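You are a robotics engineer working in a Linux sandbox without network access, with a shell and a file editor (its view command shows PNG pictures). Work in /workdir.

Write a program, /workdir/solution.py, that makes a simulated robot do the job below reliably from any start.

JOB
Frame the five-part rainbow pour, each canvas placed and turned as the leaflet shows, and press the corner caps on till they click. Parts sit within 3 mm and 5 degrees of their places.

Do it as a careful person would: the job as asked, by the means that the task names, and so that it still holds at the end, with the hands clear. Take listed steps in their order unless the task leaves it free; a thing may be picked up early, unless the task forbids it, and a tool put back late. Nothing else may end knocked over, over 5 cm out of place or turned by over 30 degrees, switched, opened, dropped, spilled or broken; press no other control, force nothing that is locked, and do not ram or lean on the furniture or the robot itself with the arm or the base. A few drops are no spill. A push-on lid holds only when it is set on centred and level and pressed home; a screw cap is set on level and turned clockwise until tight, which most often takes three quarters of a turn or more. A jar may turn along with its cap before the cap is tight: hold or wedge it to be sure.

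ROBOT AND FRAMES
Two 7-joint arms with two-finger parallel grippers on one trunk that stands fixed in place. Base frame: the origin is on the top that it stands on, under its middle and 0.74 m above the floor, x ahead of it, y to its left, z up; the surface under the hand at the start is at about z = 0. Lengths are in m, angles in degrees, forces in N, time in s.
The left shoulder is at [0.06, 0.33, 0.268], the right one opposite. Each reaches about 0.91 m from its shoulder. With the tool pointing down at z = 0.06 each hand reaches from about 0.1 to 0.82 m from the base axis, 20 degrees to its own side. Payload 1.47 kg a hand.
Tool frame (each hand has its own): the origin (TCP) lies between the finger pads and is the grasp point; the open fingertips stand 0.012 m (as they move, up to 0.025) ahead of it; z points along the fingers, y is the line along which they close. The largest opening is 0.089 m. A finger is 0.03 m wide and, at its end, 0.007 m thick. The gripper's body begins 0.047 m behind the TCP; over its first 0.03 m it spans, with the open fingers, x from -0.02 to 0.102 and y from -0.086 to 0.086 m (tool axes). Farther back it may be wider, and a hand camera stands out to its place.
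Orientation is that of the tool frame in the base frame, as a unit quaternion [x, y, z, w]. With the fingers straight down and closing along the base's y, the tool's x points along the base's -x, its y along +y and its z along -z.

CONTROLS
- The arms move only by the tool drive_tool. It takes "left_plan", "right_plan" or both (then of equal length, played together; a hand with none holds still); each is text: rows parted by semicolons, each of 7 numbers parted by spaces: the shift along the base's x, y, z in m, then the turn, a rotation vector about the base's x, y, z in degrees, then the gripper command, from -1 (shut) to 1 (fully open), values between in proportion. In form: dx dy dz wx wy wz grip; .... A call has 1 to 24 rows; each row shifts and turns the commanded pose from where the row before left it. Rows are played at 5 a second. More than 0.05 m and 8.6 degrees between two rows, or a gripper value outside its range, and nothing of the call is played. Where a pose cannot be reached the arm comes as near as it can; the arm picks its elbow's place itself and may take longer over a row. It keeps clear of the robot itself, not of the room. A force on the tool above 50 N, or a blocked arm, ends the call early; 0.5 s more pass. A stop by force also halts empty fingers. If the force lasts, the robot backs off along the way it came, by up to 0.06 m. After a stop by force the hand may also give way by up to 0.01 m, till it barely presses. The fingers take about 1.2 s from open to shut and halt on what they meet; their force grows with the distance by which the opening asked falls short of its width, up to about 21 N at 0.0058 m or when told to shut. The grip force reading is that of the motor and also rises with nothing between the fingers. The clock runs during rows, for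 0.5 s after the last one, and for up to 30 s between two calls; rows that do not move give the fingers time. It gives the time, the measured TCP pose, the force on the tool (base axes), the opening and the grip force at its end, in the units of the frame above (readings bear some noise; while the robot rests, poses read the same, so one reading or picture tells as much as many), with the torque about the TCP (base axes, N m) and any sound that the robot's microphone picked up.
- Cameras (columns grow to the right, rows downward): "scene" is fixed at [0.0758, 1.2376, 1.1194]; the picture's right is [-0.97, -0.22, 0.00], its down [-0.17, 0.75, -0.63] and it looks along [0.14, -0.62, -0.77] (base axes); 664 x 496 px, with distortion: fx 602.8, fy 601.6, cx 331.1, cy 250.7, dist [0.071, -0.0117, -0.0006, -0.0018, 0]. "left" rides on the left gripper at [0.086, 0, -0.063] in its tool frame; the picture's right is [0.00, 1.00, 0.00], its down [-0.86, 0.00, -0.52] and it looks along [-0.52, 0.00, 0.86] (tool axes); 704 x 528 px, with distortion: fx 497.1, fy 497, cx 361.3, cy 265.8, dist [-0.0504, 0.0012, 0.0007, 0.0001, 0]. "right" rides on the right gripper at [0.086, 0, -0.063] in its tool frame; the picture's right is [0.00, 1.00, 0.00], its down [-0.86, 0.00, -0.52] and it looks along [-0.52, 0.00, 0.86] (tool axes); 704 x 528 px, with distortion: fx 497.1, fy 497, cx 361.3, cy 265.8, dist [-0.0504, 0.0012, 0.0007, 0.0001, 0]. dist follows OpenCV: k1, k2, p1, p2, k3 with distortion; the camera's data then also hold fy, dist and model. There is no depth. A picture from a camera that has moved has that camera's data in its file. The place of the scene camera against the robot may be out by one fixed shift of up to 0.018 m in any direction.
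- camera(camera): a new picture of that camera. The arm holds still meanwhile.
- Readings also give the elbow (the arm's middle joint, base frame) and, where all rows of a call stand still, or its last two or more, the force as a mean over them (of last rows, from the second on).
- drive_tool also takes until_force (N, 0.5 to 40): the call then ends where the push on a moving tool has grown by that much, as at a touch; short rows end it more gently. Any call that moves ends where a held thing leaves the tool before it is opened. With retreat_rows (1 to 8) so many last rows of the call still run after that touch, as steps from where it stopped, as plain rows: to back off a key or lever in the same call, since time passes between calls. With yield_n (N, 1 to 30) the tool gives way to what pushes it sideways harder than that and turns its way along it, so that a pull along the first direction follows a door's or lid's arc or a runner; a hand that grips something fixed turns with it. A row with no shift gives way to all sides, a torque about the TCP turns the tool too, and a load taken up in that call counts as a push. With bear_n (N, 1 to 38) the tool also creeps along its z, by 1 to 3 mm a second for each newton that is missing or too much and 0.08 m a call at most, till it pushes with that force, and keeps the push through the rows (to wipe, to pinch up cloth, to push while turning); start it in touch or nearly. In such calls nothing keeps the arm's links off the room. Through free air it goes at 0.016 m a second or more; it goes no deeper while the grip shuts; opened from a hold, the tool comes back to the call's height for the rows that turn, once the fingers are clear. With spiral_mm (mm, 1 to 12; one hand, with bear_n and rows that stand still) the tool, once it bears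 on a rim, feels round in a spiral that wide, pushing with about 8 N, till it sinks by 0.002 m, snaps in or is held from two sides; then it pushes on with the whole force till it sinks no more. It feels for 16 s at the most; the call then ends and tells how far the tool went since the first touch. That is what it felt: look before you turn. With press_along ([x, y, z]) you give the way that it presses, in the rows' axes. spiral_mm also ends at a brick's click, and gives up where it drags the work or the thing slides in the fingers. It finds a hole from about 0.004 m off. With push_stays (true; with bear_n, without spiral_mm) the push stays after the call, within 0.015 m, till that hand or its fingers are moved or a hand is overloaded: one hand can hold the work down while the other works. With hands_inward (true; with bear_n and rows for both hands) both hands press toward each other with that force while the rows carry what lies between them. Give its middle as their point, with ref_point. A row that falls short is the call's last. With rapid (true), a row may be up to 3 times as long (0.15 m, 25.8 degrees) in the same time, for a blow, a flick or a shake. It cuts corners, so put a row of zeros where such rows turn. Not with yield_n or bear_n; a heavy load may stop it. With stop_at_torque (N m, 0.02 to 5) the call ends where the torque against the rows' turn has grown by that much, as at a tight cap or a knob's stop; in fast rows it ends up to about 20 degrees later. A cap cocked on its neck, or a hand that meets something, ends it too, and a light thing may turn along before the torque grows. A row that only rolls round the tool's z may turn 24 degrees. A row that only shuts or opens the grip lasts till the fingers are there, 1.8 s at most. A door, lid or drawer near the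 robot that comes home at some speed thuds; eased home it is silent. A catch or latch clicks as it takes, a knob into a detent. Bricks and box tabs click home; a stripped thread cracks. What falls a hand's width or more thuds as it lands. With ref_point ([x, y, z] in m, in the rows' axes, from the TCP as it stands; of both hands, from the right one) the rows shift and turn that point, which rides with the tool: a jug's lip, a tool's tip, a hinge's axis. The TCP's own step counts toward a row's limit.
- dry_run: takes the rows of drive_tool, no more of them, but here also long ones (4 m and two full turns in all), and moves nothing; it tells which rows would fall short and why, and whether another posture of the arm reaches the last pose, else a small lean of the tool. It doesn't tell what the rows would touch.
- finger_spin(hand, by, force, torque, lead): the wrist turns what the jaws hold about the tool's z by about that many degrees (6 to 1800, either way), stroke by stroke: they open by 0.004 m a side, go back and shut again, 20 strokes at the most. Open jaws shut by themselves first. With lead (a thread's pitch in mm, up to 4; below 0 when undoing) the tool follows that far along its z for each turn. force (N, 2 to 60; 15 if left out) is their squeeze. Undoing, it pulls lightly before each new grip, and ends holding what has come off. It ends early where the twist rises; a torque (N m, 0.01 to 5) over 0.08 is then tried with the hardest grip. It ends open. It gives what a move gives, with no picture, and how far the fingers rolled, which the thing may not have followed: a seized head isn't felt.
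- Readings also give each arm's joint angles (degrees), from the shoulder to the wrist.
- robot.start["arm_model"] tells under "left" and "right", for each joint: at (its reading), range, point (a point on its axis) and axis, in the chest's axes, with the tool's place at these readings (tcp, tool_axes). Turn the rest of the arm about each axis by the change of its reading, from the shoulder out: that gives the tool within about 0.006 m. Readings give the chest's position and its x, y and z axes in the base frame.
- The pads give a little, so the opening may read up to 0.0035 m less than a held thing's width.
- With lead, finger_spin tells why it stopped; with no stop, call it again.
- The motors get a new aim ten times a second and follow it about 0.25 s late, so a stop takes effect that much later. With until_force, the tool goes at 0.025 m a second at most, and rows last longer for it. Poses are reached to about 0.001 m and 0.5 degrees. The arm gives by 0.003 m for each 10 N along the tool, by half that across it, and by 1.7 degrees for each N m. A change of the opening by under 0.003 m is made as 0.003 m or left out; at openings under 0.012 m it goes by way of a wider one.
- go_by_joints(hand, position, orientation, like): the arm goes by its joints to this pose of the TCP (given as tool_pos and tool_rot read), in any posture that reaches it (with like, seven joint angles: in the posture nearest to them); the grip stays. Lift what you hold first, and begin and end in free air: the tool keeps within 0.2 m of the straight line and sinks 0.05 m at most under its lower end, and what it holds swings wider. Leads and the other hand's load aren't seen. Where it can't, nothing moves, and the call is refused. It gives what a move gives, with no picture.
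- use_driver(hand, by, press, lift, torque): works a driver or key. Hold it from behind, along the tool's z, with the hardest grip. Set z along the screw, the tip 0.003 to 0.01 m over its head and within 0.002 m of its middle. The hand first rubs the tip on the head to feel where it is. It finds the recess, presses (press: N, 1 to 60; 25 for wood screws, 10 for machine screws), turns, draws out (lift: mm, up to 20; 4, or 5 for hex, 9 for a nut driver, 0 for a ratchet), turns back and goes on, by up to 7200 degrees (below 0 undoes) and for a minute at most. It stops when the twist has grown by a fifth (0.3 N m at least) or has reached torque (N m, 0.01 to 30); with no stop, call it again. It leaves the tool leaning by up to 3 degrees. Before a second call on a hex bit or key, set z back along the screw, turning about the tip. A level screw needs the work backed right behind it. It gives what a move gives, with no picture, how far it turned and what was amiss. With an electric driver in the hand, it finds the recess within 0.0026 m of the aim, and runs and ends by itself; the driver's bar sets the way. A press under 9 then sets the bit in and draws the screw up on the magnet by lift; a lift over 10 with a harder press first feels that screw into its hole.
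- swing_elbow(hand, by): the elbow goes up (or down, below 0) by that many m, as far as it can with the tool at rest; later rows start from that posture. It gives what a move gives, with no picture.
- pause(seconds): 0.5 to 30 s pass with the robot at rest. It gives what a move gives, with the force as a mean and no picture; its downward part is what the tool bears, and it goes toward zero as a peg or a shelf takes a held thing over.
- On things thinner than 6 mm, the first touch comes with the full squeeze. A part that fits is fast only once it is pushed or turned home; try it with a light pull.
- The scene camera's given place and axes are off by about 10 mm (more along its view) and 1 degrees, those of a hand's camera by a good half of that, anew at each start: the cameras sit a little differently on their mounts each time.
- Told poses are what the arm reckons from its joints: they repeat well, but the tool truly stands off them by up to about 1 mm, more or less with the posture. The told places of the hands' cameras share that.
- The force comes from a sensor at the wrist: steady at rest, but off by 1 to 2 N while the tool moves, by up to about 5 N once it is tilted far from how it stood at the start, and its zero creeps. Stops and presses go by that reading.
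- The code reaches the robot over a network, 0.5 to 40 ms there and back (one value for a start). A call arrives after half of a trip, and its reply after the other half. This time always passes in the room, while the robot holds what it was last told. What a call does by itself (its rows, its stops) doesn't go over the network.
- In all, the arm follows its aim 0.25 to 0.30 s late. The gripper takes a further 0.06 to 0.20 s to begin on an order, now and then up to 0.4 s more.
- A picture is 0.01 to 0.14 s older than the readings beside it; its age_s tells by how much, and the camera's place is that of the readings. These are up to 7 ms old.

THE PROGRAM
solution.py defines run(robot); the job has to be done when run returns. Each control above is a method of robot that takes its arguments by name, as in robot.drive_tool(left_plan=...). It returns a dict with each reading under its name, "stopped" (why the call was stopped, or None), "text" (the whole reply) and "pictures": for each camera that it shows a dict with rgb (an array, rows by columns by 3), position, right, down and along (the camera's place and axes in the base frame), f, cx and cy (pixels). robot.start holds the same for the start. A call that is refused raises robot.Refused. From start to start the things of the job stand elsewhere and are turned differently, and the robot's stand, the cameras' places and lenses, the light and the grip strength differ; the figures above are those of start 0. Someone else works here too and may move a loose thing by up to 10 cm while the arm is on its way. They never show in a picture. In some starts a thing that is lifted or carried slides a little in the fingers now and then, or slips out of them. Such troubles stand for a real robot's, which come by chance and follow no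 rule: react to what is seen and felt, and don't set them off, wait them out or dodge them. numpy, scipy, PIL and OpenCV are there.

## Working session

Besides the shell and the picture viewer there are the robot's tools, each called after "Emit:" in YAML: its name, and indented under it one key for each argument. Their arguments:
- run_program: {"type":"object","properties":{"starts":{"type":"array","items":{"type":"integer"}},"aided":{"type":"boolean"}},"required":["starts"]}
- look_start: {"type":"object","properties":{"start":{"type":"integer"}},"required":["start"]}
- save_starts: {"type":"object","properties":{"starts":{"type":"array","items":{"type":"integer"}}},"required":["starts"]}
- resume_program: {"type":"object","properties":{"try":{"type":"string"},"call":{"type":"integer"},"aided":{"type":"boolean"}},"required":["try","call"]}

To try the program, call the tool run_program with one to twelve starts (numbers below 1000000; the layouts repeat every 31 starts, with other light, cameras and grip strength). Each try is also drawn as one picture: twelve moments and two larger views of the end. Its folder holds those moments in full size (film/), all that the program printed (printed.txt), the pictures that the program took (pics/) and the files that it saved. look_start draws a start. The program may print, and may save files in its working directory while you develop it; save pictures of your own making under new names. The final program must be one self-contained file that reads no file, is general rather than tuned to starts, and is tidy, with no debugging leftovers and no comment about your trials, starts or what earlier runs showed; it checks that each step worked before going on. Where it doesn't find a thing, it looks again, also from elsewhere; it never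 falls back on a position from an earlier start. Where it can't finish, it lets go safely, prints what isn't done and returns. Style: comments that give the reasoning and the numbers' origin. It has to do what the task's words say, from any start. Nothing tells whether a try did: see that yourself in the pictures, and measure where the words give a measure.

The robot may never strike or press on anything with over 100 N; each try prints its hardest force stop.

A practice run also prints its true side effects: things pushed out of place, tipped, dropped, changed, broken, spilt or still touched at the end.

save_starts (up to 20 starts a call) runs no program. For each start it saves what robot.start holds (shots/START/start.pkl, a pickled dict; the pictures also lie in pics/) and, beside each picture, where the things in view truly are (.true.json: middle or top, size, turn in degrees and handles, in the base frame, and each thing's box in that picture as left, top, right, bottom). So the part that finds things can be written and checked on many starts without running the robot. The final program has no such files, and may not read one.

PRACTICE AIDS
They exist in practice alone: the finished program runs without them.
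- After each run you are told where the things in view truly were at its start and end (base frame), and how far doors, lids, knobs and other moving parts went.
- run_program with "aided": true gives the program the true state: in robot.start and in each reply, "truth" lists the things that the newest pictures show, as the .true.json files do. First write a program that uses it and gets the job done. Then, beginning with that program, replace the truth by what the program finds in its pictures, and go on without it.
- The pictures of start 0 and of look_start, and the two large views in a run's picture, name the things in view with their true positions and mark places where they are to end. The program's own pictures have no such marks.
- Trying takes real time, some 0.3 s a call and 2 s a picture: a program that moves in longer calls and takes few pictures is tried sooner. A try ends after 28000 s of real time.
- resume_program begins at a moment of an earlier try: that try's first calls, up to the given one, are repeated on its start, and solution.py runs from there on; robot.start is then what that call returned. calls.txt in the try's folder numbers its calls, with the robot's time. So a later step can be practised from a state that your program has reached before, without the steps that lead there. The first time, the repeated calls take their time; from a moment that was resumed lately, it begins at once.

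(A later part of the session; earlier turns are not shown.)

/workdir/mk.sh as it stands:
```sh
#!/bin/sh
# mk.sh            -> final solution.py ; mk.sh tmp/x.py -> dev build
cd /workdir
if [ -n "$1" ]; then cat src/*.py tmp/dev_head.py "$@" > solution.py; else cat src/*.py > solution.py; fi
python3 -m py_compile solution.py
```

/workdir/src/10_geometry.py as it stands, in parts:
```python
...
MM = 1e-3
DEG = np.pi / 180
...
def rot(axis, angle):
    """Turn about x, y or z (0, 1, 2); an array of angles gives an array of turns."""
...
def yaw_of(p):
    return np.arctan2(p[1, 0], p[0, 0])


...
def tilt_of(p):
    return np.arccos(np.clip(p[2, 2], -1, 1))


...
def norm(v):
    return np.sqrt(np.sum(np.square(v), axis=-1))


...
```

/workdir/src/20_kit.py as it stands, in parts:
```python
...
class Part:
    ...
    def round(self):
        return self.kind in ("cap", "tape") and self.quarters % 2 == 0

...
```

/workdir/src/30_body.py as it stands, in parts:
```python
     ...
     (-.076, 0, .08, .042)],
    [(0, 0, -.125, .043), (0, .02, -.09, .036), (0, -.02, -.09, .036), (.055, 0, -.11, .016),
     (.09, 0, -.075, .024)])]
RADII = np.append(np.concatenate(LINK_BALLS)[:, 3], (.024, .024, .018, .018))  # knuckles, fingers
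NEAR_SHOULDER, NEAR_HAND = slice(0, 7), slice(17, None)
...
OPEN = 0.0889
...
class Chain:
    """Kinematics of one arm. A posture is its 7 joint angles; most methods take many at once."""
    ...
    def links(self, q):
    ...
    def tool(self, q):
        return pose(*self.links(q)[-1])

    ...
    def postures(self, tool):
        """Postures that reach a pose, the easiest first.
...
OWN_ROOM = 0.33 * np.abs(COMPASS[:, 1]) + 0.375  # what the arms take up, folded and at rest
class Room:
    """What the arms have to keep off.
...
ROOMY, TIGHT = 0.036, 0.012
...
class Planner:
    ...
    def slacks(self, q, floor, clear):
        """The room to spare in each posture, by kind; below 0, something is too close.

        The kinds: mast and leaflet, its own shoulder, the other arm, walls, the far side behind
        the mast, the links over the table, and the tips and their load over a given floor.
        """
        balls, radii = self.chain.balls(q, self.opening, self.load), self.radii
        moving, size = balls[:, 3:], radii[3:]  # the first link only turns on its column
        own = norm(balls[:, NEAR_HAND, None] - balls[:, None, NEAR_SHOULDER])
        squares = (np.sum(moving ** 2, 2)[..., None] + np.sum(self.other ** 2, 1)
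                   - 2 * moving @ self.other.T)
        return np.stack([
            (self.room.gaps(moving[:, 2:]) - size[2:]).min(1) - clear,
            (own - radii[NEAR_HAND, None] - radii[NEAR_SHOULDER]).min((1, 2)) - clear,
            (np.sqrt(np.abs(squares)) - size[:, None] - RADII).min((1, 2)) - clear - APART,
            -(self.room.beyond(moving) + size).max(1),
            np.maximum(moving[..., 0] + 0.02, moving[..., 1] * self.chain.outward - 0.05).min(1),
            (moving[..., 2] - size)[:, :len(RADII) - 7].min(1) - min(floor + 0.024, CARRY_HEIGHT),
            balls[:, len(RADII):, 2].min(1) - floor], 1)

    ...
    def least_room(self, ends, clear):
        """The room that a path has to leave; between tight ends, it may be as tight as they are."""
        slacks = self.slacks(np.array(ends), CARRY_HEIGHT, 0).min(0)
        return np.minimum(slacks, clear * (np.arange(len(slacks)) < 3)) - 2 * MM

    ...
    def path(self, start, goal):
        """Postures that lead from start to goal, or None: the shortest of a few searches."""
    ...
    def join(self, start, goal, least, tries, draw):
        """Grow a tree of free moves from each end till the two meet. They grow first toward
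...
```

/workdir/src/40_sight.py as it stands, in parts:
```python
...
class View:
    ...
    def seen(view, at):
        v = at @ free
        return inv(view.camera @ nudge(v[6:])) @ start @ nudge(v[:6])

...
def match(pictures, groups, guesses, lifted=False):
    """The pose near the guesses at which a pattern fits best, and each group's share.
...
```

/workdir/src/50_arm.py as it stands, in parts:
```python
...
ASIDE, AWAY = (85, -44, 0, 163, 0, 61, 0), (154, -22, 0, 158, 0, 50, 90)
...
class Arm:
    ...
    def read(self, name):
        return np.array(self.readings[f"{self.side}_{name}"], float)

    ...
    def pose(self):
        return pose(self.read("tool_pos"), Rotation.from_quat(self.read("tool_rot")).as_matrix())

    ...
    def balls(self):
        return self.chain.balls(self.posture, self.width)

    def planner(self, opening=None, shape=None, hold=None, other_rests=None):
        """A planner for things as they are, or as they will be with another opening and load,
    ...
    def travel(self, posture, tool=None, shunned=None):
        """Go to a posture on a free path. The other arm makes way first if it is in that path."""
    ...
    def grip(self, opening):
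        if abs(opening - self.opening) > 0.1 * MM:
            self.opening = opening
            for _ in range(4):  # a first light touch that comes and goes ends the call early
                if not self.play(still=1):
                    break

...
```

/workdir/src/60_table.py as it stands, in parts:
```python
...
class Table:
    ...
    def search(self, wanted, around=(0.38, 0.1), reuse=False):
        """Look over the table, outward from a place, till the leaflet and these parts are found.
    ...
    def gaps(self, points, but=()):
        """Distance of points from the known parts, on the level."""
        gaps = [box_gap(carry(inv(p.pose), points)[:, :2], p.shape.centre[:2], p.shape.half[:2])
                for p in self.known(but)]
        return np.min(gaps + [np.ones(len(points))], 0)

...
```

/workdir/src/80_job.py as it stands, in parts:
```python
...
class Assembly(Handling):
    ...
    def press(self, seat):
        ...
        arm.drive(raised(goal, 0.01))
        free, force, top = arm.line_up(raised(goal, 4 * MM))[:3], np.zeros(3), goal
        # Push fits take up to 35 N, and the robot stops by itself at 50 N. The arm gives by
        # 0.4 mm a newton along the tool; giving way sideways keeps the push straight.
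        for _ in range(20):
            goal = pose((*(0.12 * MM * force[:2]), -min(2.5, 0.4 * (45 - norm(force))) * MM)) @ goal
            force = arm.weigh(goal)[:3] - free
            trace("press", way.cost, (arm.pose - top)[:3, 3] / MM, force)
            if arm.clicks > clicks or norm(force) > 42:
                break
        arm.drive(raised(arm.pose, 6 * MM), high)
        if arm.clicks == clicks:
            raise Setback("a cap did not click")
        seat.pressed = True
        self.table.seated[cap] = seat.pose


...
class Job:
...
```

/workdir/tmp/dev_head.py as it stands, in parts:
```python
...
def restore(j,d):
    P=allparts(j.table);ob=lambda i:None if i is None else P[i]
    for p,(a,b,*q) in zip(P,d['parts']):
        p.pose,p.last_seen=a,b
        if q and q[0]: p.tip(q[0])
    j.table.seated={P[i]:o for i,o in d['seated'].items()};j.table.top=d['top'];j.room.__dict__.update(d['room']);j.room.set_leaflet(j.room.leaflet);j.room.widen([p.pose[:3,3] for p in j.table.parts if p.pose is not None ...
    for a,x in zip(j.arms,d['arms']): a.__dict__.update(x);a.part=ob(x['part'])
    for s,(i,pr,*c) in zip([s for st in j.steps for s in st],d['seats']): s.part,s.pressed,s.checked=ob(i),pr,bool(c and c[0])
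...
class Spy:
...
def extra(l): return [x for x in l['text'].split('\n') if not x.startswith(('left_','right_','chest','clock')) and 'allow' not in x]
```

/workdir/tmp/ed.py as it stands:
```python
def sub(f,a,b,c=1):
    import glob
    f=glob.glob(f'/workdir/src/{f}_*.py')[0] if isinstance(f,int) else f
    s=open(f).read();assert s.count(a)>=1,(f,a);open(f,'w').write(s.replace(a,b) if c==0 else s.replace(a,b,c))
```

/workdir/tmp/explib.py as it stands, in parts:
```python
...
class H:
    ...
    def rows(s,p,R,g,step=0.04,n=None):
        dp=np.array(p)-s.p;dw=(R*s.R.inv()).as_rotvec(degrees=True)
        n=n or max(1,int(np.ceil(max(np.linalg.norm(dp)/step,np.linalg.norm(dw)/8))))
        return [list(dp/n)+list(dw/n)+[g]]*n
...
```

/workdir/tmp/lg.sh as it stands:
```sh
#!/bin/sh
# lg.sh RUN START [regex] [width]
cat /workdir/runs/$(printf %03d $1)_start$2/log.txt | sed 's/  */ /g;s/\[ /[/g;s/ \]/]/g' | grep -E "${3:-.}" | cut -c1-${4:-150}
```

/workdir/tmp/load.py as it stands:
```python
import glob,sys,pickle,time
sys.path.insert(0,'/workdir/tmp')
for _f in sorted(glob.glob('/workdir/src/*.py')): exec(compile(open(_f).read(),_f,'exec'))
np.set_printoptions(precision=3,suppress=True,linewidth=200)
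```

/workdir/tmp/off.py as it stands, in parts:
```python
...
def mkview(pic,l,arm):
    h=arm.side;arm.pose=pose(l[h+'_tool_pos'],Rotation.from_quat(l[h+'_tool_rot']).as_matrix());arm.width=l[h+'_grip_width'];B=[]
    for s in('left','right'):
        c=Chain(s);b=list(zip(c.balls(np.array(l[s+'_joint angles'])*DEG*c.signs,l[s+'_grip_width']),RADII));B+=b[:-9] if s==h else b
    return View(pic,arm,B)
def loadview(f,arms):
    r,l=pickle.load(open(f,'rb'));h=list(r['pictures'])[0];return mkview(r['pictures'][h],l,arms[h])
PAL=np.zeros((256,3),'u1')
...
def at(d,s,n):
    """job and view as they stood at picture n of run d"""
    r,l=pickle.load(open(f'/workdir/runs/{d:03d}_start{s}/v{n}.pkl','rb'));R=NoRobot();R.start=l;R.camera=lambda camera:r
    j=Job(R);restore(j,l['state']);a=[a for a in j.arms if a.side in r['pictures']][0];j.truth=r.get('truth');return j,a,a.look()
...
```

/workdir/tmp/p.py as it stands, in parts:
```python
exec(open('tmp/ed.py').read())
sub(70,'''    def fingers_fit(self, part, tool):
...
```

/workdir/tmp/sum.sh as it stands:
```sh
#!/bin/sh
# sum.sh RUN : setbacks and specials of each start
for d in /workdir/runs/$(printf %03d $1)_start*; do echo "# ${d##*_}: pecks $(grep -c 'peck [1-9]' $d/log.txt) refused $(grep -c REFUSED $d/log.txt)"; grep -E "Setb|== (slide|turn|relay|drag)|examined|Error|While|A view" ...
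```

```bash
cd /workdir
grep -n "_adv(j)" tmp/*.py; tmp/sum.sh 39 80 8; grep -B4 "passed its" runs/039_start17/moves.txt | cut -c1-150; tmp/lg.sh 39 17 . 100 | sed -n '/== yellow/,$p' | head -5;  tmp/lg.sh 39 10 "press|== cap|seat cap" 90 | tail -48 | awk '/press/{l=$0;n++;next}{if(n)print n,l;n=0;print}'
```

```text
tmp/e_job.py:12:    trace('advance call',j.arms[0].robot.n,'t',l['clock']);return _adv(j)
# start10: pecks 5 refused 0
v37 == slide left [30. -30. 0.] 0.90
! the long rail is no longer where it was
v44 examined 0.90 0 [440.82 324.07 -1.16] -87.21 2.37
v68 == slide left [20. 10. 0.] 0.00
# start14: pecks 1 refused 1
! the fingers met something on their way down to the blue canvas
v21 examined 0.84 0 [372.49 661.09 -0.44] -138.39 2.88
! the green canvas is no longer where it was
v34 examined 0.94 0 [241.69 -219.44 0.09] -151.79 0.38
13 ! left arm: it fell short of its aim
# start17: pecks 0 refused 13
! right arm: the held thing left the tool; the commanded pose is now the measure
v30 examined 0.93 0 [308.48 -88.08 16.63] 53.75 11.60
! right arm: the held thing left the tool; the commanded pose is now the measure
! a yellow canvas is not to be found
A viewpoint is left out: the right arm has strayed from its path
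! a yellow canvas is not to be found
A viewpoint is left out: the right arm has strayed from its path
! a yellow canvas is not to be found
# start24: pecks 20 refused 0
v31 == slide right [10. -30. 0.] 0.00
v37 == relay yellow canvas left left [0.42 0.47] 2.50
! the fingers did not close on the yellow canvas
v42 examined 0.94 0 [220.97 302.98 0.41] -52.95 0.76
! the left arm cannot get at the short rail
v75 == slide right [130. -50. 0.] 0.00
# start25: pecks 14 refused 0
! left arm: stopped in row 4 (left hand): the held thing left the tool; the comm
v24 examined 0.37 0 [518.59 545.65 -1.95] -19.09 3.21
v29 examined 0.87 0 [509.44 517.2 0.11] 161.32 0.12
! the short rail is no longer where it was
v73 examined 0.83 0 [70.99 134.16 -1.33] -44.65 0.22
! the fingers did not close on the short rail
v78 examined 0.77 0 [42.71 80.9 -1.25] 135.52 1.78
v92 == slide right [30. 20. 0.] 0.00
# start5: pecks 2 refused 0
v55 == relay short rail right left [0.45 0.] 0.40
1937 3310.9 go_by l [0.1415, 0.4606, 0.2722] w 0.0888 g 0.1 F [1.0, 0.3, -0.7]  
1939 3314.8 go_by l [-0.0306, 0.6533, 0.3191] w 0.0888 g 0.1 F [1.0, 0.6, -1.4]  
1941 3319.9 go_by l [0.0302, 0.6687, 0.4659] w 0.0888 g 0.0 F [1.0, 0.7, -1.2]  
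1942 3321.0 go_by l [0.1552, 0.6425, 0.4997] w 0.0888 g 0.1 F [1.1, 0.8, -0.7]  
1943 3322.5 go_by l [0.2677, 0.6191, 0.5594] w 0.0888 g 0.2 F [-2.6, -2.3, -2.1]  stopped (left hand): the force on the tool passed its limit at 54 N 
--
2261 3867.0 go_by l [-0.0297, 0.654, 0.3191] w 0.0888 g 0.1 F [0.9, 0.5, -0.7]  
2263 3869.8 go_by r [0.5862, -0.689, 0.3619] w 0.0888 g 0.1 F [1.6, -1.6, 0.5]  
2265 3875.2 go_by l [0.0384, 0.6677, 0.4802] w 0.0888 g 0.0 F [0.7, 0.6, -1.1]  
2266 3876.5 go_by l [0.1628, 0.6403, 0.5057] w 0.0888 g 0.1 F [0.8, 0.5, -0.9]  
2267 3877.9 go_by l [0.2648, 0.6241, 0.5767] w 0.0888 g 0.4 F [-1.5, -1.8, -0.8]  stopped (left hand): the force on the tool passed its limit at 85 N 
 v42 == yellow canvas right 4.23 0.50
Setback: right arm: stopped (right hand): the held thing left the tool; the commanded pose is now th
 v43 advance call 153 t 198.60
 REFUSED go_by_joints [0.19 0.27 0.43] [22. -85. -1. 140. 3. 94. -7.] from [148.1, -64.7, 12.1, 150.
Setback: a yellow canvas is not to be found
 v70 == cap left 0.03 0.00
 v74 seat cap 0.94 [0.29 -0.34 -0.12 0. 0. 0.]
5  v75 press 0.00 [0.91 0.09 -0.87] [-6.8 3. 23.4]
 v75 == cap left 0.07 0.00
 v79 seat cap 0.86 [0.8 -0.21 -0.07 0. 0. 0.]
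5  v80 press 0.00 [0.69 1.23 -0.75] [-6.2 -4.1 27.5]
 v80 == cap left 0.13 0.00
 v84 seat cap 0.92 [-0.43 -0.34 -0.08 0. 0. 0.]
1  v85 press 0.00 [1. -0.72 0.75] [-1.2 0.9 7.]
 v85 == cap left 1.83 0.90
 v89 seat cap 0.88 [-0.41 -0.15 0.08 0. 0. 0.]
2  v90 press 0.00 [-0.25 -0.03 -0.95] [-1.9 -1.8 12.7]
 v93 seat cap 0.93 [-0.18 -0.54 -1.14 0.57 1.23 -0.]
 v93 seat cap 0.91 [0.12 0.1 0.02 0.26 -0.41 -0.]
 v93 seat cap 0.92 [0.06 -0.37 0.52 0.65 0.07 0.]
 v93 seat cap 0.90 [-0.01 -0.06 0.06 -0.06 -0.17 0.]
```

```bash
cd /workdir && python3 - <<'E'
exec(open('tmp/ed.py').read())
sub('tmp/e_job.py',"l['clock']);return _adv(j)","l['clock'])\n    try: return _adv(j)\n    except (Setback,j.arms[0].robot.Refused): raise\n    except Exception:\n        import traceback,sys;traceback.print_exc(file=sys.stdout);raise")
E
tmp/lg.sh 39 25 . 100 | sed -n '/== slide/,$p' | grep -A4 "== cap" | tail -6; grep -B4 "left the tool" runs/039_start25/moves.txt | tail -5 | cut -c1-100; echo; grep -B3 -A1 -i "snap\|click" runs/039_start10/moves.txt | sed -n 13,17p | cut -c1-140; tmp/lg.sh 39 10 "v8[3-5] (peck|down|pin|above)" 90; python3 - <<'E'
import sys;sys.path.insert(0,'/workdir/tmp');exec(open('/workdir/tmp/off.py').read())
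import glob
lo,hi=0,len(glob.glob('runs/039_start17/v*.pkl'))-1
while hi-lo>1:
    m=(lo+hi)//2
    if pickle.load(open(f'runs/039_start17/v{m}.pkl','rb'))[1]['call']<=2264: lo=m
    else: hi=m
j,a,v=at(39,17,lo);print(lo,j.room.leaflet[:2,3],yaw_of(j.room.leaflet)/DEG,np.maximum(j.room.seen+j.room.margin,OWN_ROOM)[:8],j.arms[0].posture/DEG)
j,a,v=at(39,17,hi);print(j.arms[0].posture/DEG,j.arms[0].pose[:3,3], [q/DEG for q in j.arms[0].refused])
E
```

```text
--
 v99 == cap right 0.03 0.00
Setback: right arm: stopped (right hand): the held thing left the tool; the commanded pose is now th
 v100 advance call 418 t 616.00
 v104 match cap [337.99 105.13 0.] 0.00 [1. 1. 1.]
 v104 examined 0.90 1 [340.74 104.32 0.27] -167.85 1.28
414 609.2 drive r [0.3972, -0.2356, 0.0282] w 0.0264 g 0.0 F [0.4, 0.1, 0.2]  
415 610.6 drive r [0.3972, -0.2356, 0.0282] w 0.016 g 27.6 F [0.7, 0.1, 0.1]  
416 612.3 drive r [0.3976, -0.2354, 0.0936] w 0.016 g 27.6 F [0.7, 0.0, -0.7]  
417 614.3 go_by r [0.405, -0.1048, 0.1112] w 0.016 g 28.1 F [0.3, 0.1, -0.5]  
418 616.0 go_by r [0.3584, 0.0339, 0.1233] w 0.0 g 21.2 F [0.6, 0.1, -0.2]  stopped (right hand): th

389 533.1 drive l [0.2907, 0.0929, 0.1371] w 0.0 g 15.1 F [0.7, -0.2, -0.2]  
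390 534.3 drive l [0.29, 0.0921, 0.0811] w 0.0 g 15.1 F [0.3, 0.0, 0.3]  
391 535.7 drive l [0.2901, 0.092, 0.0758] w 0.0 g 15.6 F [0.5, 0.0, -0.4]  
392 537.1 drive l [0.2907, 0.0914, 0.0724] w 0.0 g 14.4 F [-0.7, 0.9, 6.6] snap 
393 538.5 drive l [0.2911, 0.0925, 0.137] w 0.0 g 15.0 F [0.6, 0.2, -0.5]  
 v83 pin 0.90 [-0.63 -0.11 0.] [289.7 92.66 30.9]
 v83 above [-0.01 0.24] 0.01
 v83 peck 0 2.20 [1.04 -0.1 -1.9] [2.06 -0.05 1.3] -0.07
 v83 peck 0 4.20 [0.29 -0.21 -4.7] [1.61 -0.76 0.] -0.00
 v83 down [0.95 0.04 2.5]
810 [0.62 0.04] -45.50915166374423 [0.93 0.79 0.68 0.61 0.66 0.69 0.71 0.69] [108.4 -58.8  10.9 162.3 -31.4  42.7  59.4]
[ 56.  -56.8   5.1 136.1 -28.3  38.7  31.3] [0.26 0.62 0.58] [array([  6.55, -49.81,  -8.5 , 162.44,  16.33,  21.38, -29.47])]
```

```bash
cd /workdir; python3 - <<'E'
import sys;sys.path.insert(0,'/workdir/tmp');exec(open('/workdir/tmp/off.py').read())
j,a,v=at(39,17,810);a=j.arms[0];g=at(39,17,811)[0].arms[0].refused[0]
p=a.planner(other_rests=ASIDE);path=p.path(a.posture,g)
print(p.least_room([a.posture,g],ROOMY)/MM)
for q in path: print(np.round(q/DEG),a.chain.tool(q)[:3,3],np.round(p.slacks(q[None],0,0)[0,:4]/MM))
E
tmp/lg.sh 39 17 "REFUSED" 150 | sed 's/REFUSED go_by_joints//;s/it found no way.*//;s/\. / /g' | tail -3
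```

```text
[34. 34. 34. -2. -2. -2. -2.]
[108. -59.  11. 162. -31.  43.  59.] [-0.03  0.65  0.32] [ 43. 126. 136.  12.]
[ 95. -55.   8. 136. -20.  58.  37.] [0.04 0.67 0.48] [ 38. 246. 156.   2.]
[ 71. -59.   6. 137. -14.  55.  20.] [0.16 0.64 0.51] [ 40. 241. 165.   0.]
[ 22. -81. -11. 145.   0.  51.   1.] [0.31 0.37 0.55] [ 57. 197. 257.  94.]
[  7. -50.  -8. 162.  16.  21. -29.] [0.45 0.34 0.32] [ 91. 107. 333.  12.]
  [0.08 0.25 0.44] [41 -75 -1 127 12 118 -43.] from [-37.5, -46.5, -1.9, 134.6, 21.4, 135.6, -148.6] 
  [0.13 -0.49 0.41] [110 -81 11 135 -17 173 -75.] from [-68.4, 70.0, -175.4, 128.4, 24.1, 110.4, -16.4] 
  [0.45 0.34 0.32] [-7 -50 8 162 -16 21 29.] from [-90.8, -60.8, 0.6, 114.0, -106.9, -70.7, 128.0] 
```

```bash
cd /workdir && cat > tmp/t6.py <<'E'
import sys;sys.path.insert(0,'/workdir/tmp');exec(open('/workdir/tmp/off.py').read())
import glob,re
R=Room();seen=set();rows=[]
def feat(c,q):
    b=c.balls(q,OPEN);own=(norm(b[17:,None]-b[None,:7])-RADII[17:,None]-RADII[:7]).min();fo=(norm(b[14:17,None]-b[None,:4])-RADII[14:17,None]-RADII[:4]).min()
    return np.round([(R.gaps(b[5:],False)-RADII[5:]).min()/MM,own/MM,fo/MM])
for f in sorted(glob.glob('runs/03[2-9]*/log.txt')):
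    for l in open(f):
        m=re.match(r'\s+REFUSED go_by_joints \[(.*?)\] \[(.*?)\] from \[(.*?)\]',l)
        if not m: continue
        p,g,a=[np.array(x.replace(',',' ').split(),float) for x in m.groups()]
        c=min((Chain(s) for s in('left','right')),key=lambda c:norm(c.tool(g*DEG*c.signs)[:3,3]-p));g=g*DEG*c.signs;a=a*DEG*c.signs
        k=tuple(np.round(g/DEG/8))
        if k in seen or np.abs(g-a)[4]>1.2: continue
        seen.add(k);F=np.min([feat(c,q) for q in np.linspace(a,g,9)],0)
        if F[:2].min()>33: rows.append((c.outward,np.round(g/DEG).astype(int),feat(c,g),F,c.links(g)[2][0]))
for r in rows[:26]: print(*r)
acc=[]
for f in glob.glob('runs/03[79]_start[12][57]/v*.pkl'):
    r,l=pickle.load(open(f,'rb'));h=list(r['pictures'])[0];c=Chain(h);q=np.array(l[h+'_joint angles'])*DEG*c.signs;acc.append((q[1],c.outward,tuple(np.round(q/DEG/2).astype(int)*2),tuple(feat(c,q))))
print('accepted, lowest q2');[print(a[0],np.array(a[1]),np.array(a[2])) for a in list({a[2][:4]:a[1:] for a in sorted(acc)}.values())[:7]]
print('min feats',np.min([a[3] for a in acc],0))
E
python3 tmp/t6.py | sed 's/  */ /g;s/\[ /[/g;s/\.\([] ]\)/\1/g'
```

```text
1 [-70 -56 45 168 -94 -42 25] [92 81 110] [92 75 103] [0.02 0.55 0.46]
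1 [-83 -43 27 154 -93 -15 132] [109 153 163] [109 153 163] [0.06 0.5 0.51]
1 [-22 -73 -1 128 -3 110 6] [69 147 246] [69 131 135] [-0.19 0.43 0.4 ]
1 [-51 -75 -2 136 -6 88 6] [66 194 225] [66 194 225] [-0.11 0.54 0.39]
1 [47 -91 3 138 9 102 -8] [41 136 219] [41 87 83] [-0.14 0.12 0.32]
1 [-88 -42 36 151 -86 -15 -48] [110 169 174] [110 169 174] [0.09 0.5 0.51]
1 [39 -86 -5 142 7 95 -20] [49 142 206] [42 130 122] [-0.16 0.14 0.34]
1 [-80 -43 38 163 -102 -33 22] [109 108 129] [109 108 129] [0.06 0.5 0.51]
1 [31 -84 2 124 -1 67 -58] [52 262 256] [52 262 256] [-0.19 0.18 0.35]
1 [-75 -41 41 161 -100 -37 27] [111 118 137] [111 118 137] [0.05 0.5 0.52]
1 [-44 -26 29 155 -68 -11 57] [126 151 159] [115 123 141] [0.01 0.41 0.55]
1 [-76 -41 42 161 -100 -37 27] [111 118 137] [111 118 137] [0.05 0.5 0.51]
1 [-42 -27 27 155 -67 -11 57] [125 151 159] [115 122 140] [0.01 0.41 0.55]
1 [-39 -26 26 154 -67 -11 -32] [126 156 163] [115 123 140] [0.01 0.4 0.55]
1 [-73 -41 40 161 -100 -37 -17] [111 118 137] [111 118 137] [0.04 0.49 0.52]
1 [-39 11 -28 154 -80 -52 -68] [115 130 144] [115 130 144] [0.12 0.25 0.55]
1 [63 -65 9 114 -3 126 38] [44 166 280] [44 160 252] [-0.06 0.12 0.44]
1 [60 -92 26 103 14 142 49] [40 143 303] [38 143 280] [-0.11 0.09 0.3 ]
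-1 [-84 -13 -16 175 114 -56 79] [48 48 84] [48 48 84] [0.04 -0.31 0.56]
1 [-97 -39 40 158 -100 -37 27] [113 133 148] [113 133 148] [0.11 0.48 0.52]
1 [-70 -27 24 150 -70 -15 75] [125 175 178] [111 146 156] [0.05 0.42 0.55]
1 [-47 -12 13 144 -35 12 72] [135 216 199] [125 176 178] [0.06 0.35 0.57]
1 [35 -84 -6 139 8 96 -25] [52 150 216] [52 121 115] [-0.17 0.16 0.35]
1 [-123 -67 -3 123 97 0 -9] [77 227 259] [74 192 259] [0.19 0.54 0.43]
1 [-51 -58 9 107 11 102 14] [90 277 295] [90 270 271] [-0.07 0.51 0.47]
1 [-170 -78 25 94 9 79 170] [61 314 320] [55 67 196] [0.34 0.36 0.38]
accepted, lowest q2
-1 [32 -94 0 162 -6 98 16] [38 62 128]
-1 [-110 -92 4 160 -2 98 24] [38 52 128]
1 [-30 -92 -24 108 6 148 -58] [39 125 282]
-1 [112 -92 0 162 6 96 -22] [41 44 132]
1 [36 -90 -6 108 -16 160 140] [44 109 291]
-1 [-34 -90 0 160 -10 96 38] [44 58 130]
-1 [-94 -90 6 160 2 94 12] [-28 72 129]
min feats [-28 44 44]
```

```bash
cd /workdir
python3 - <<'E'
exec(open('tmp/ed.py').read())
sub(30,'''        The kinds: mast and leaflet, its own shoulder, the other arm, walls, the far side behind
        the mast, the links over the table, and the tips and their load over a given floor.
        """
''','''        The kinds: mast and leaflet, its own shoulder, the other arm, walls, the far side behind
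        the mast, the wrist over its shoulder (where go_by_joints is apt to swing into another
        posture), the links over the table, and the tips and their load over a given floor.
        """
''')
sub(30,'''            (moving[..., 2] - size)[:, :len(RADII) - 7]''','''            np.sum((balls[:, NEAR_HAND.start] - self.chain.shoulder) * rot(2, q[:, 0])[..., 0], 1) - 0.04,
            (moving[..., 2] - size)[:, :len(RADII) - 7]''')
sub(80,"            if arm.clicks > clicks or norm(force) > 42:\n","            if norm(force) > (15 if arm.clicks > clicks else 42):  # after the click, quite home\n")
E
tmp/lg.sh 39 14 "== short" 60 | tr '\n' ';'; python3 - <<'E'
import sys;sys.path.insert(0,'/workdir/tmp');exec(open('/workdir/tmp/off.py').read())
import re
M={int(l.split()[0]):l for l in open('runs/039_start14/moves.txt')}
vs=[int(x) for x in re.findall(r'v(\d+) == short',open('runs/039_start14/log.txt').read())][1:]
print()
for n in vs:
    j,a,v=at(39,14,n+1);c=a.readings['call'];p=a.planner()
    ends=[np.array(eval(re.search(r'\[.*?\]',M[k])[0])) for k in (c+1,c+2) if k in M];e=min(ends,key=lambda e:e[2])
    q=a.chain.postures(pose(e,a.pose[:3,:3]));q=q[np.argmin(norm(q-a.posture))] if len(q) else a.posture
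    b=a.chain.balls(q,a.width);g=j.room.gaps(b)-RADII
    print(n,np.round(a.posture/DEG).astype(int),np.round(e/MM).astype(int),round(tilt_of(a.pose)/DEG),np.round(q/DEG).astype(int)[[1,3,5]],np.round(p.slacks(q[None],0,0)[0,:2]/MM),17+g[17:].argmin())
E
```

```text
 v62 == short rail left 0.07 0.00; v66 == short rail left 5.64 0.00; v67 == short rail left 6.18 0.40; v68 == short rail left 6.07 0.40; v69 == short rail left 6.57 0.40; v70 == short rail left 6.58 0.40; v71 == short rail left 6.58 1.35; v72 == short rail left 6.38 1.75; v73 == short rail left 6.98 1.35; v74 == short rail left 7.18 1.75; v75 == short rail left 6.98 1.75;
66 [ -12  -48   49  169 -137  -56   20] [116 450  78] 180 [-45 171 -51] [11. 33.] 25
67 [ -22  -48   48  169 -138  -56   10] [137 439  52] 180 [-39 173 -44] [12. 42.] 25
68 [  -2  -35   37  167 -151  -46 -149] [138 440  52] 180 [-23 168 -32] [14. 43.] 26
69 [ -29  -56   52  171 -132  -62    0] [138 439  53] 180 [-47 174 -50] [12. 41.] 25
70 [  -6  -37   40  167 -149  -47 -152] [138 440  52] 180 [-25 169 -33] [14. 43.] 26
71 [  25  -18    7  162 -163  -44 -140] [124 446  82] 168 [-15 164 -40] [14. 36.] 26
72 [  16  -15   10  160 -164  -44 -146] [140 439  49] 168 [ -6 163 -32] [20. 53.] 26
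73 [  23  -18    9  162 -162  -44   40] [124 445  84] 168 [-16 164 -41] [14. 35.] 25
74 [  13  -15   12  160 -164  -45   33] [140 438  51] 168 [ -6 163 -32] [20. 52.] 25
75 [117 -17  -8 162 163 -44 143] [ 91 457  34] 168 [ -4 165 -28] [14. 35.] 25
```

```bash
cd /workdir && tmp/lg.sh 39 14 "v66 adv" 60; cat > tmp/e_dry.py <<'E'
def run(robot):
    R=Spy(robot);j=Job(R);JOB[:]=[j];a=j.arms[0];a.grip(.022)
    for n in (67,68,69,72,73,75):
        r,l=pickle.load(open(f'/workdir/runs/039_start14/v{n}.pkl','rb'));aim=a.aim;restore(j,l['state']);a.aim=aim;a.refused=[]
        q=np.array(l['left_joint angles'])*DEG*a.chain.signs
        try: a.travel(q)
        except Setback as e: print(n,'travel',e);continue
        d=(a.aim@pose((0,0,.066)))[:3,3]-a.aim[:3,3];plan='; '.join([' '.join('%.5f'%v for v in (*d/6,0,0,0,-.5))]*6)
        print(n,np.round(a.posture/DEG),' '.join(extra(robot.dry_run(left_plan=plan)))[:260])
E
./mk.sh tmp/e_dry.py
```

```text
 v66 advance call 282 t 391.00
```

Emit:
resume_program:
  try: "039_start14"
  call: 282

```text
start 14: the program ran to its end; ended at 413 s after 23 calls; force stops 0; side effects: none; picture: runs/040_start14/film.png
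truly, at the start (base frame, m): frame backboard middle [0.308, 0.182, 0.02], turned -93.0 degrees; red mini canvas middle [0.384, -0.304, 0.008], turned 20.0 degrees; yellow mini canvas middle [0.318, 0.46, 0.008], turned 82.0 degrees; green mini canvas middle [0.241, -0.22, 0.008], turned -151.0 degrees; blue mini canvas middle [0.357, 0.612, 0.008], turned -136.0 degrees; purple mini canvas middle [0.641, 0.444, 0.008], turned -120.0 degrees; long frame rail middle [0.435, 0.2, 0.01], turned -90.0 degrees; short frame rail middle [0.115, 0.449, 0.01], turned -22.0 degrees; long frame rail middle [0.482, 0.212, 0.01], turned 89.0 degrees; short frame rail middle [0.262, -0.093, 0.01], turned -21.0 degrees; corner cap middle [0.107, -0.019, 0.008], turned 7.0 degrees; corner cap middle [0.464, -0.085, 0.008], turned -123.0 degrees; corner cap middle [0.425, -0.094, 0.008], turned 50.0 degrees; corner cap middle [0.501, -0.034, 0.008], turned -140.0 degrees; frame leaflet middle [0.67, 0.129, 0.133], turned -86.0 degrees
truly, at the end (base frame, m): frame backboard middle [0.308, 0.182, 0.02], turned -93.0 degrees; red mini canvas middle [0.316, 0.318, 0.019], turned -93.0 degrees; yellow mini canvas middle [0.311, 0.25, 0.019], turned -93.0 degrees; green mini canvas middle [0.307, 0.182, 0.019], turned -93.0 degrees; blue mini canvas middle [0.304, 0.114, 0.019], turned -93.0 degrees; purple mini canvas middle [0.3, 0.047, 0.019], turned -93.0 degrees; long frame rail middle [0.233, 0.186, 0.021], turned 87.0 degrees; long frame rail middle [0.383, 0.177, 0.021], turned -93.0 degrees; short frame rail middle [0.298, -0.004, 0.021], turned -3.0 degrees; corner cap middle [0.107, -0.019, 0.008], turned 7.0 degrees; corner cap middle [0.464, -0.085, 0.008], turned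 -123.0 degrees; corner cap middle [0.425, -0.094, 0.008], turned 50.0 degrees; corner cap middle [0.501, -0.034, 0.008], turned -140.0 degrees
67 [ -10.  -48.   48.  169. -138.  -55.   21.] left hand would fall short: row 5, 6 (row 5: the arm would meet the robot's body; short by 0.01 m and 0.0 degrees; no clear posture reaches the last pose from here; it does with the tool turned by [-14.0, 6.0, 0.0] degrees about the base axes)
68 [ -21.  -47.   48.  169. -139.  -54.   11.] left hand would fall short: row 5, 6 (row 5: the arm would meet the robot's body; short by 0.011 m and 0.0 degrees; no clear posture reaches the last pose from here; it does with the tool turned by [-14.0, 6.0, 0.0] degrees about the base axes)
   REFUSED go_by_joints [0.14 0.44 0.1 ] [  2. -35. -37. 167. 151. -46. 149.] from [19.6, -38.7, -47.7, 148.9, 146.8, -60.9, 53.1] it found no way there; nothing moved
   REFUSED go_by_joints [0.14 0.44 0.1 ] [  2. -35. -37. 167. 151. -46. 149.] from [9.4, -35.8, -41.5, 157.6, 149.8, -52.9, 99.7] it found no way there; nothing moved
   REFUSED go_by_joints [0.14 0.44 0.1 ] [  2. -35. -37. 167. 151. -46. 149.] from [6.6, -35.4, -39.9, 162.2, 150.0, -49.6, 125.3] it found no way there; nothing moved
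   REFUSED go_by_joints [0.14 0.44 0.1 ] [  2. -35. -37. 167. 151. -46. 149.] from [3.9, -34.6, -38.6, 164.2, 151.0, -47.6, 136.4] it found no way there; nothing moved
69 [   1.  -33.   35.  166. -153.  -45. -145.] left hand would fall short: row 2, 3, 4, 5, 6 (row 2: the arm would meet the robot's body; short by 0.01 m and 0.0 degrees; no clear posture reaches the last pose from here; it does with the tool turned by [-14.0, -6.0, 0.0] degrees about the base axes)
72 [  25.  -18.    7.  162. -163.  -44. -140.] left hand would fall short: row 3, 4, 5, 6 (row 3: the arm would meet the robot's body; short by 0.011 m and 0.0 degrees; no clear posture reaches the last pose from here; it does with the tool turned by [-14.0, -6.0, 2.0] degrees about the base axes)
73 [  16.  -15.    9.  160. -164.  -44. -146.] left hand would fall short: row 6 (row 6: the arm would meet the robot's body; short by 0.011 m and 0.0 degrees; no clear posture reaches the last pose from here; it does with the tool turned by [-14.0, -6.0, 2.0] degrees about the base axes)
75 [  11.  -15.   13.  160. -163.  -45.   32.] left hand would fall short: row 5, 6 (row 5: the arm would meet the robot's body; short by 0.006 m and 0.0 degrees; no clear posture reaches the last pose from here; it does with the tool turned by [-14.0, 5.0, 3.0] degrees about the base axes)
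```

```bash
cd /workdir && python3 - <<'E'
exec(open('tmp/ed.py').read())
sub(30,"(0, .02, -.09, .036), (0, -.02, -.09, .036)","(0, .029, -.09, .036), (0, -.029, -.09, .036)")
E
cat > tmp/dryall.sh <<'E'
#!/bin/sh
cd /workdir
(python3 tmp/dry.py $(seq 0 2 30) > tmp/d1.txt 2>&1 & python3 tmp/dry.py $(seq 1 2 30) > tmp/d2.txt 2>&1; wait); cat tmp/d1.txt tmp/d2.txt | sed 's/\[[^]]*\],* *//g;s/, flip//g;s/,* press l3.[0-9]\/0.. r0.[12].//g;s/cpu[0-9]*\/[0-9] //' | sort -n | grep ' [a-zA-Z].*[0-9>]' | cut -c1-200
E
sh tmp/dryall.sh
```

```text
0 long  l4.5, 
1 SLIDE l 20,-9, long  r3.7, longoff2.7, short l5.6, 
2 cap l3.5
3 cpu13/3
4 long  r3.6, longoff2.7, RELAY short r>l, SLIDE r 20,20
5 short r3.8
6 yello l4.1, long  l4.4
8 yello l5.0
9 cpu16/3
10 SLIDE l 30,-30, long  l4.3, SLIDE l 20,10
11 SLIDE r 10,-19, long  r3.7, longoff1.5, SLIDE r 40,40, cap l5.2
12 short l3.6, 
13 short l4.3
14 short l7.2
15 yello l4.3, SLIDE r 20,-19, long  r3.9, longoff1.5, SLIDE r 40,10
16 yello l4.0, long  l3.7
17 yello r5.0, 
18 yello l4.0, long  r5.4, longoff1.5, SLIDE r 20,20
19 short l3.8
20 red c l4.3, green r6.6, SLIDE l 10,-49, SLIDE r 40,0, long  r4.1, longoff2.7, short l3.9
21 cpu11/3
22 press l2.6/0.3 r0.21
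23 red c l4.1
24 SLIDE r 10,-30, RELAY yello l>l, longoff1.5, short l5.8, SLIDE r 130,-49, cap l3.8, 
25 longoff1.5, short l4.5, SLIDE r 30,20
26 long  r4.7, longoff2.7, RELAY cap r>l
27 long  r5.3, longoff2.7
30 green l6.4, SLIDE l 10,-19, long  l5.3
```

```bash
cd /workdir && wc -l src/* && cat mk.sh
```

```text
   221 src/10_geometry.py
   107 src/20_kit.py
   325 src/30_body.py
   346 src/40_sight.py
   224 src/50_arm.py
   322 src/60_table.py
   321 src/70_handling.py
   356 src/80_job.py
  2222 total
#!/bin/sh
# mk.sh            -> final solution.py ; mk.sh tmp/x.py -> dev build
cd /workdir
if [ -n "$1" ]; then cat src/*.py tmp/dev_head.py "$@" > solution.py; else cat src/*.py > solution.py; fi
python3 -m py_compile solution.py
```

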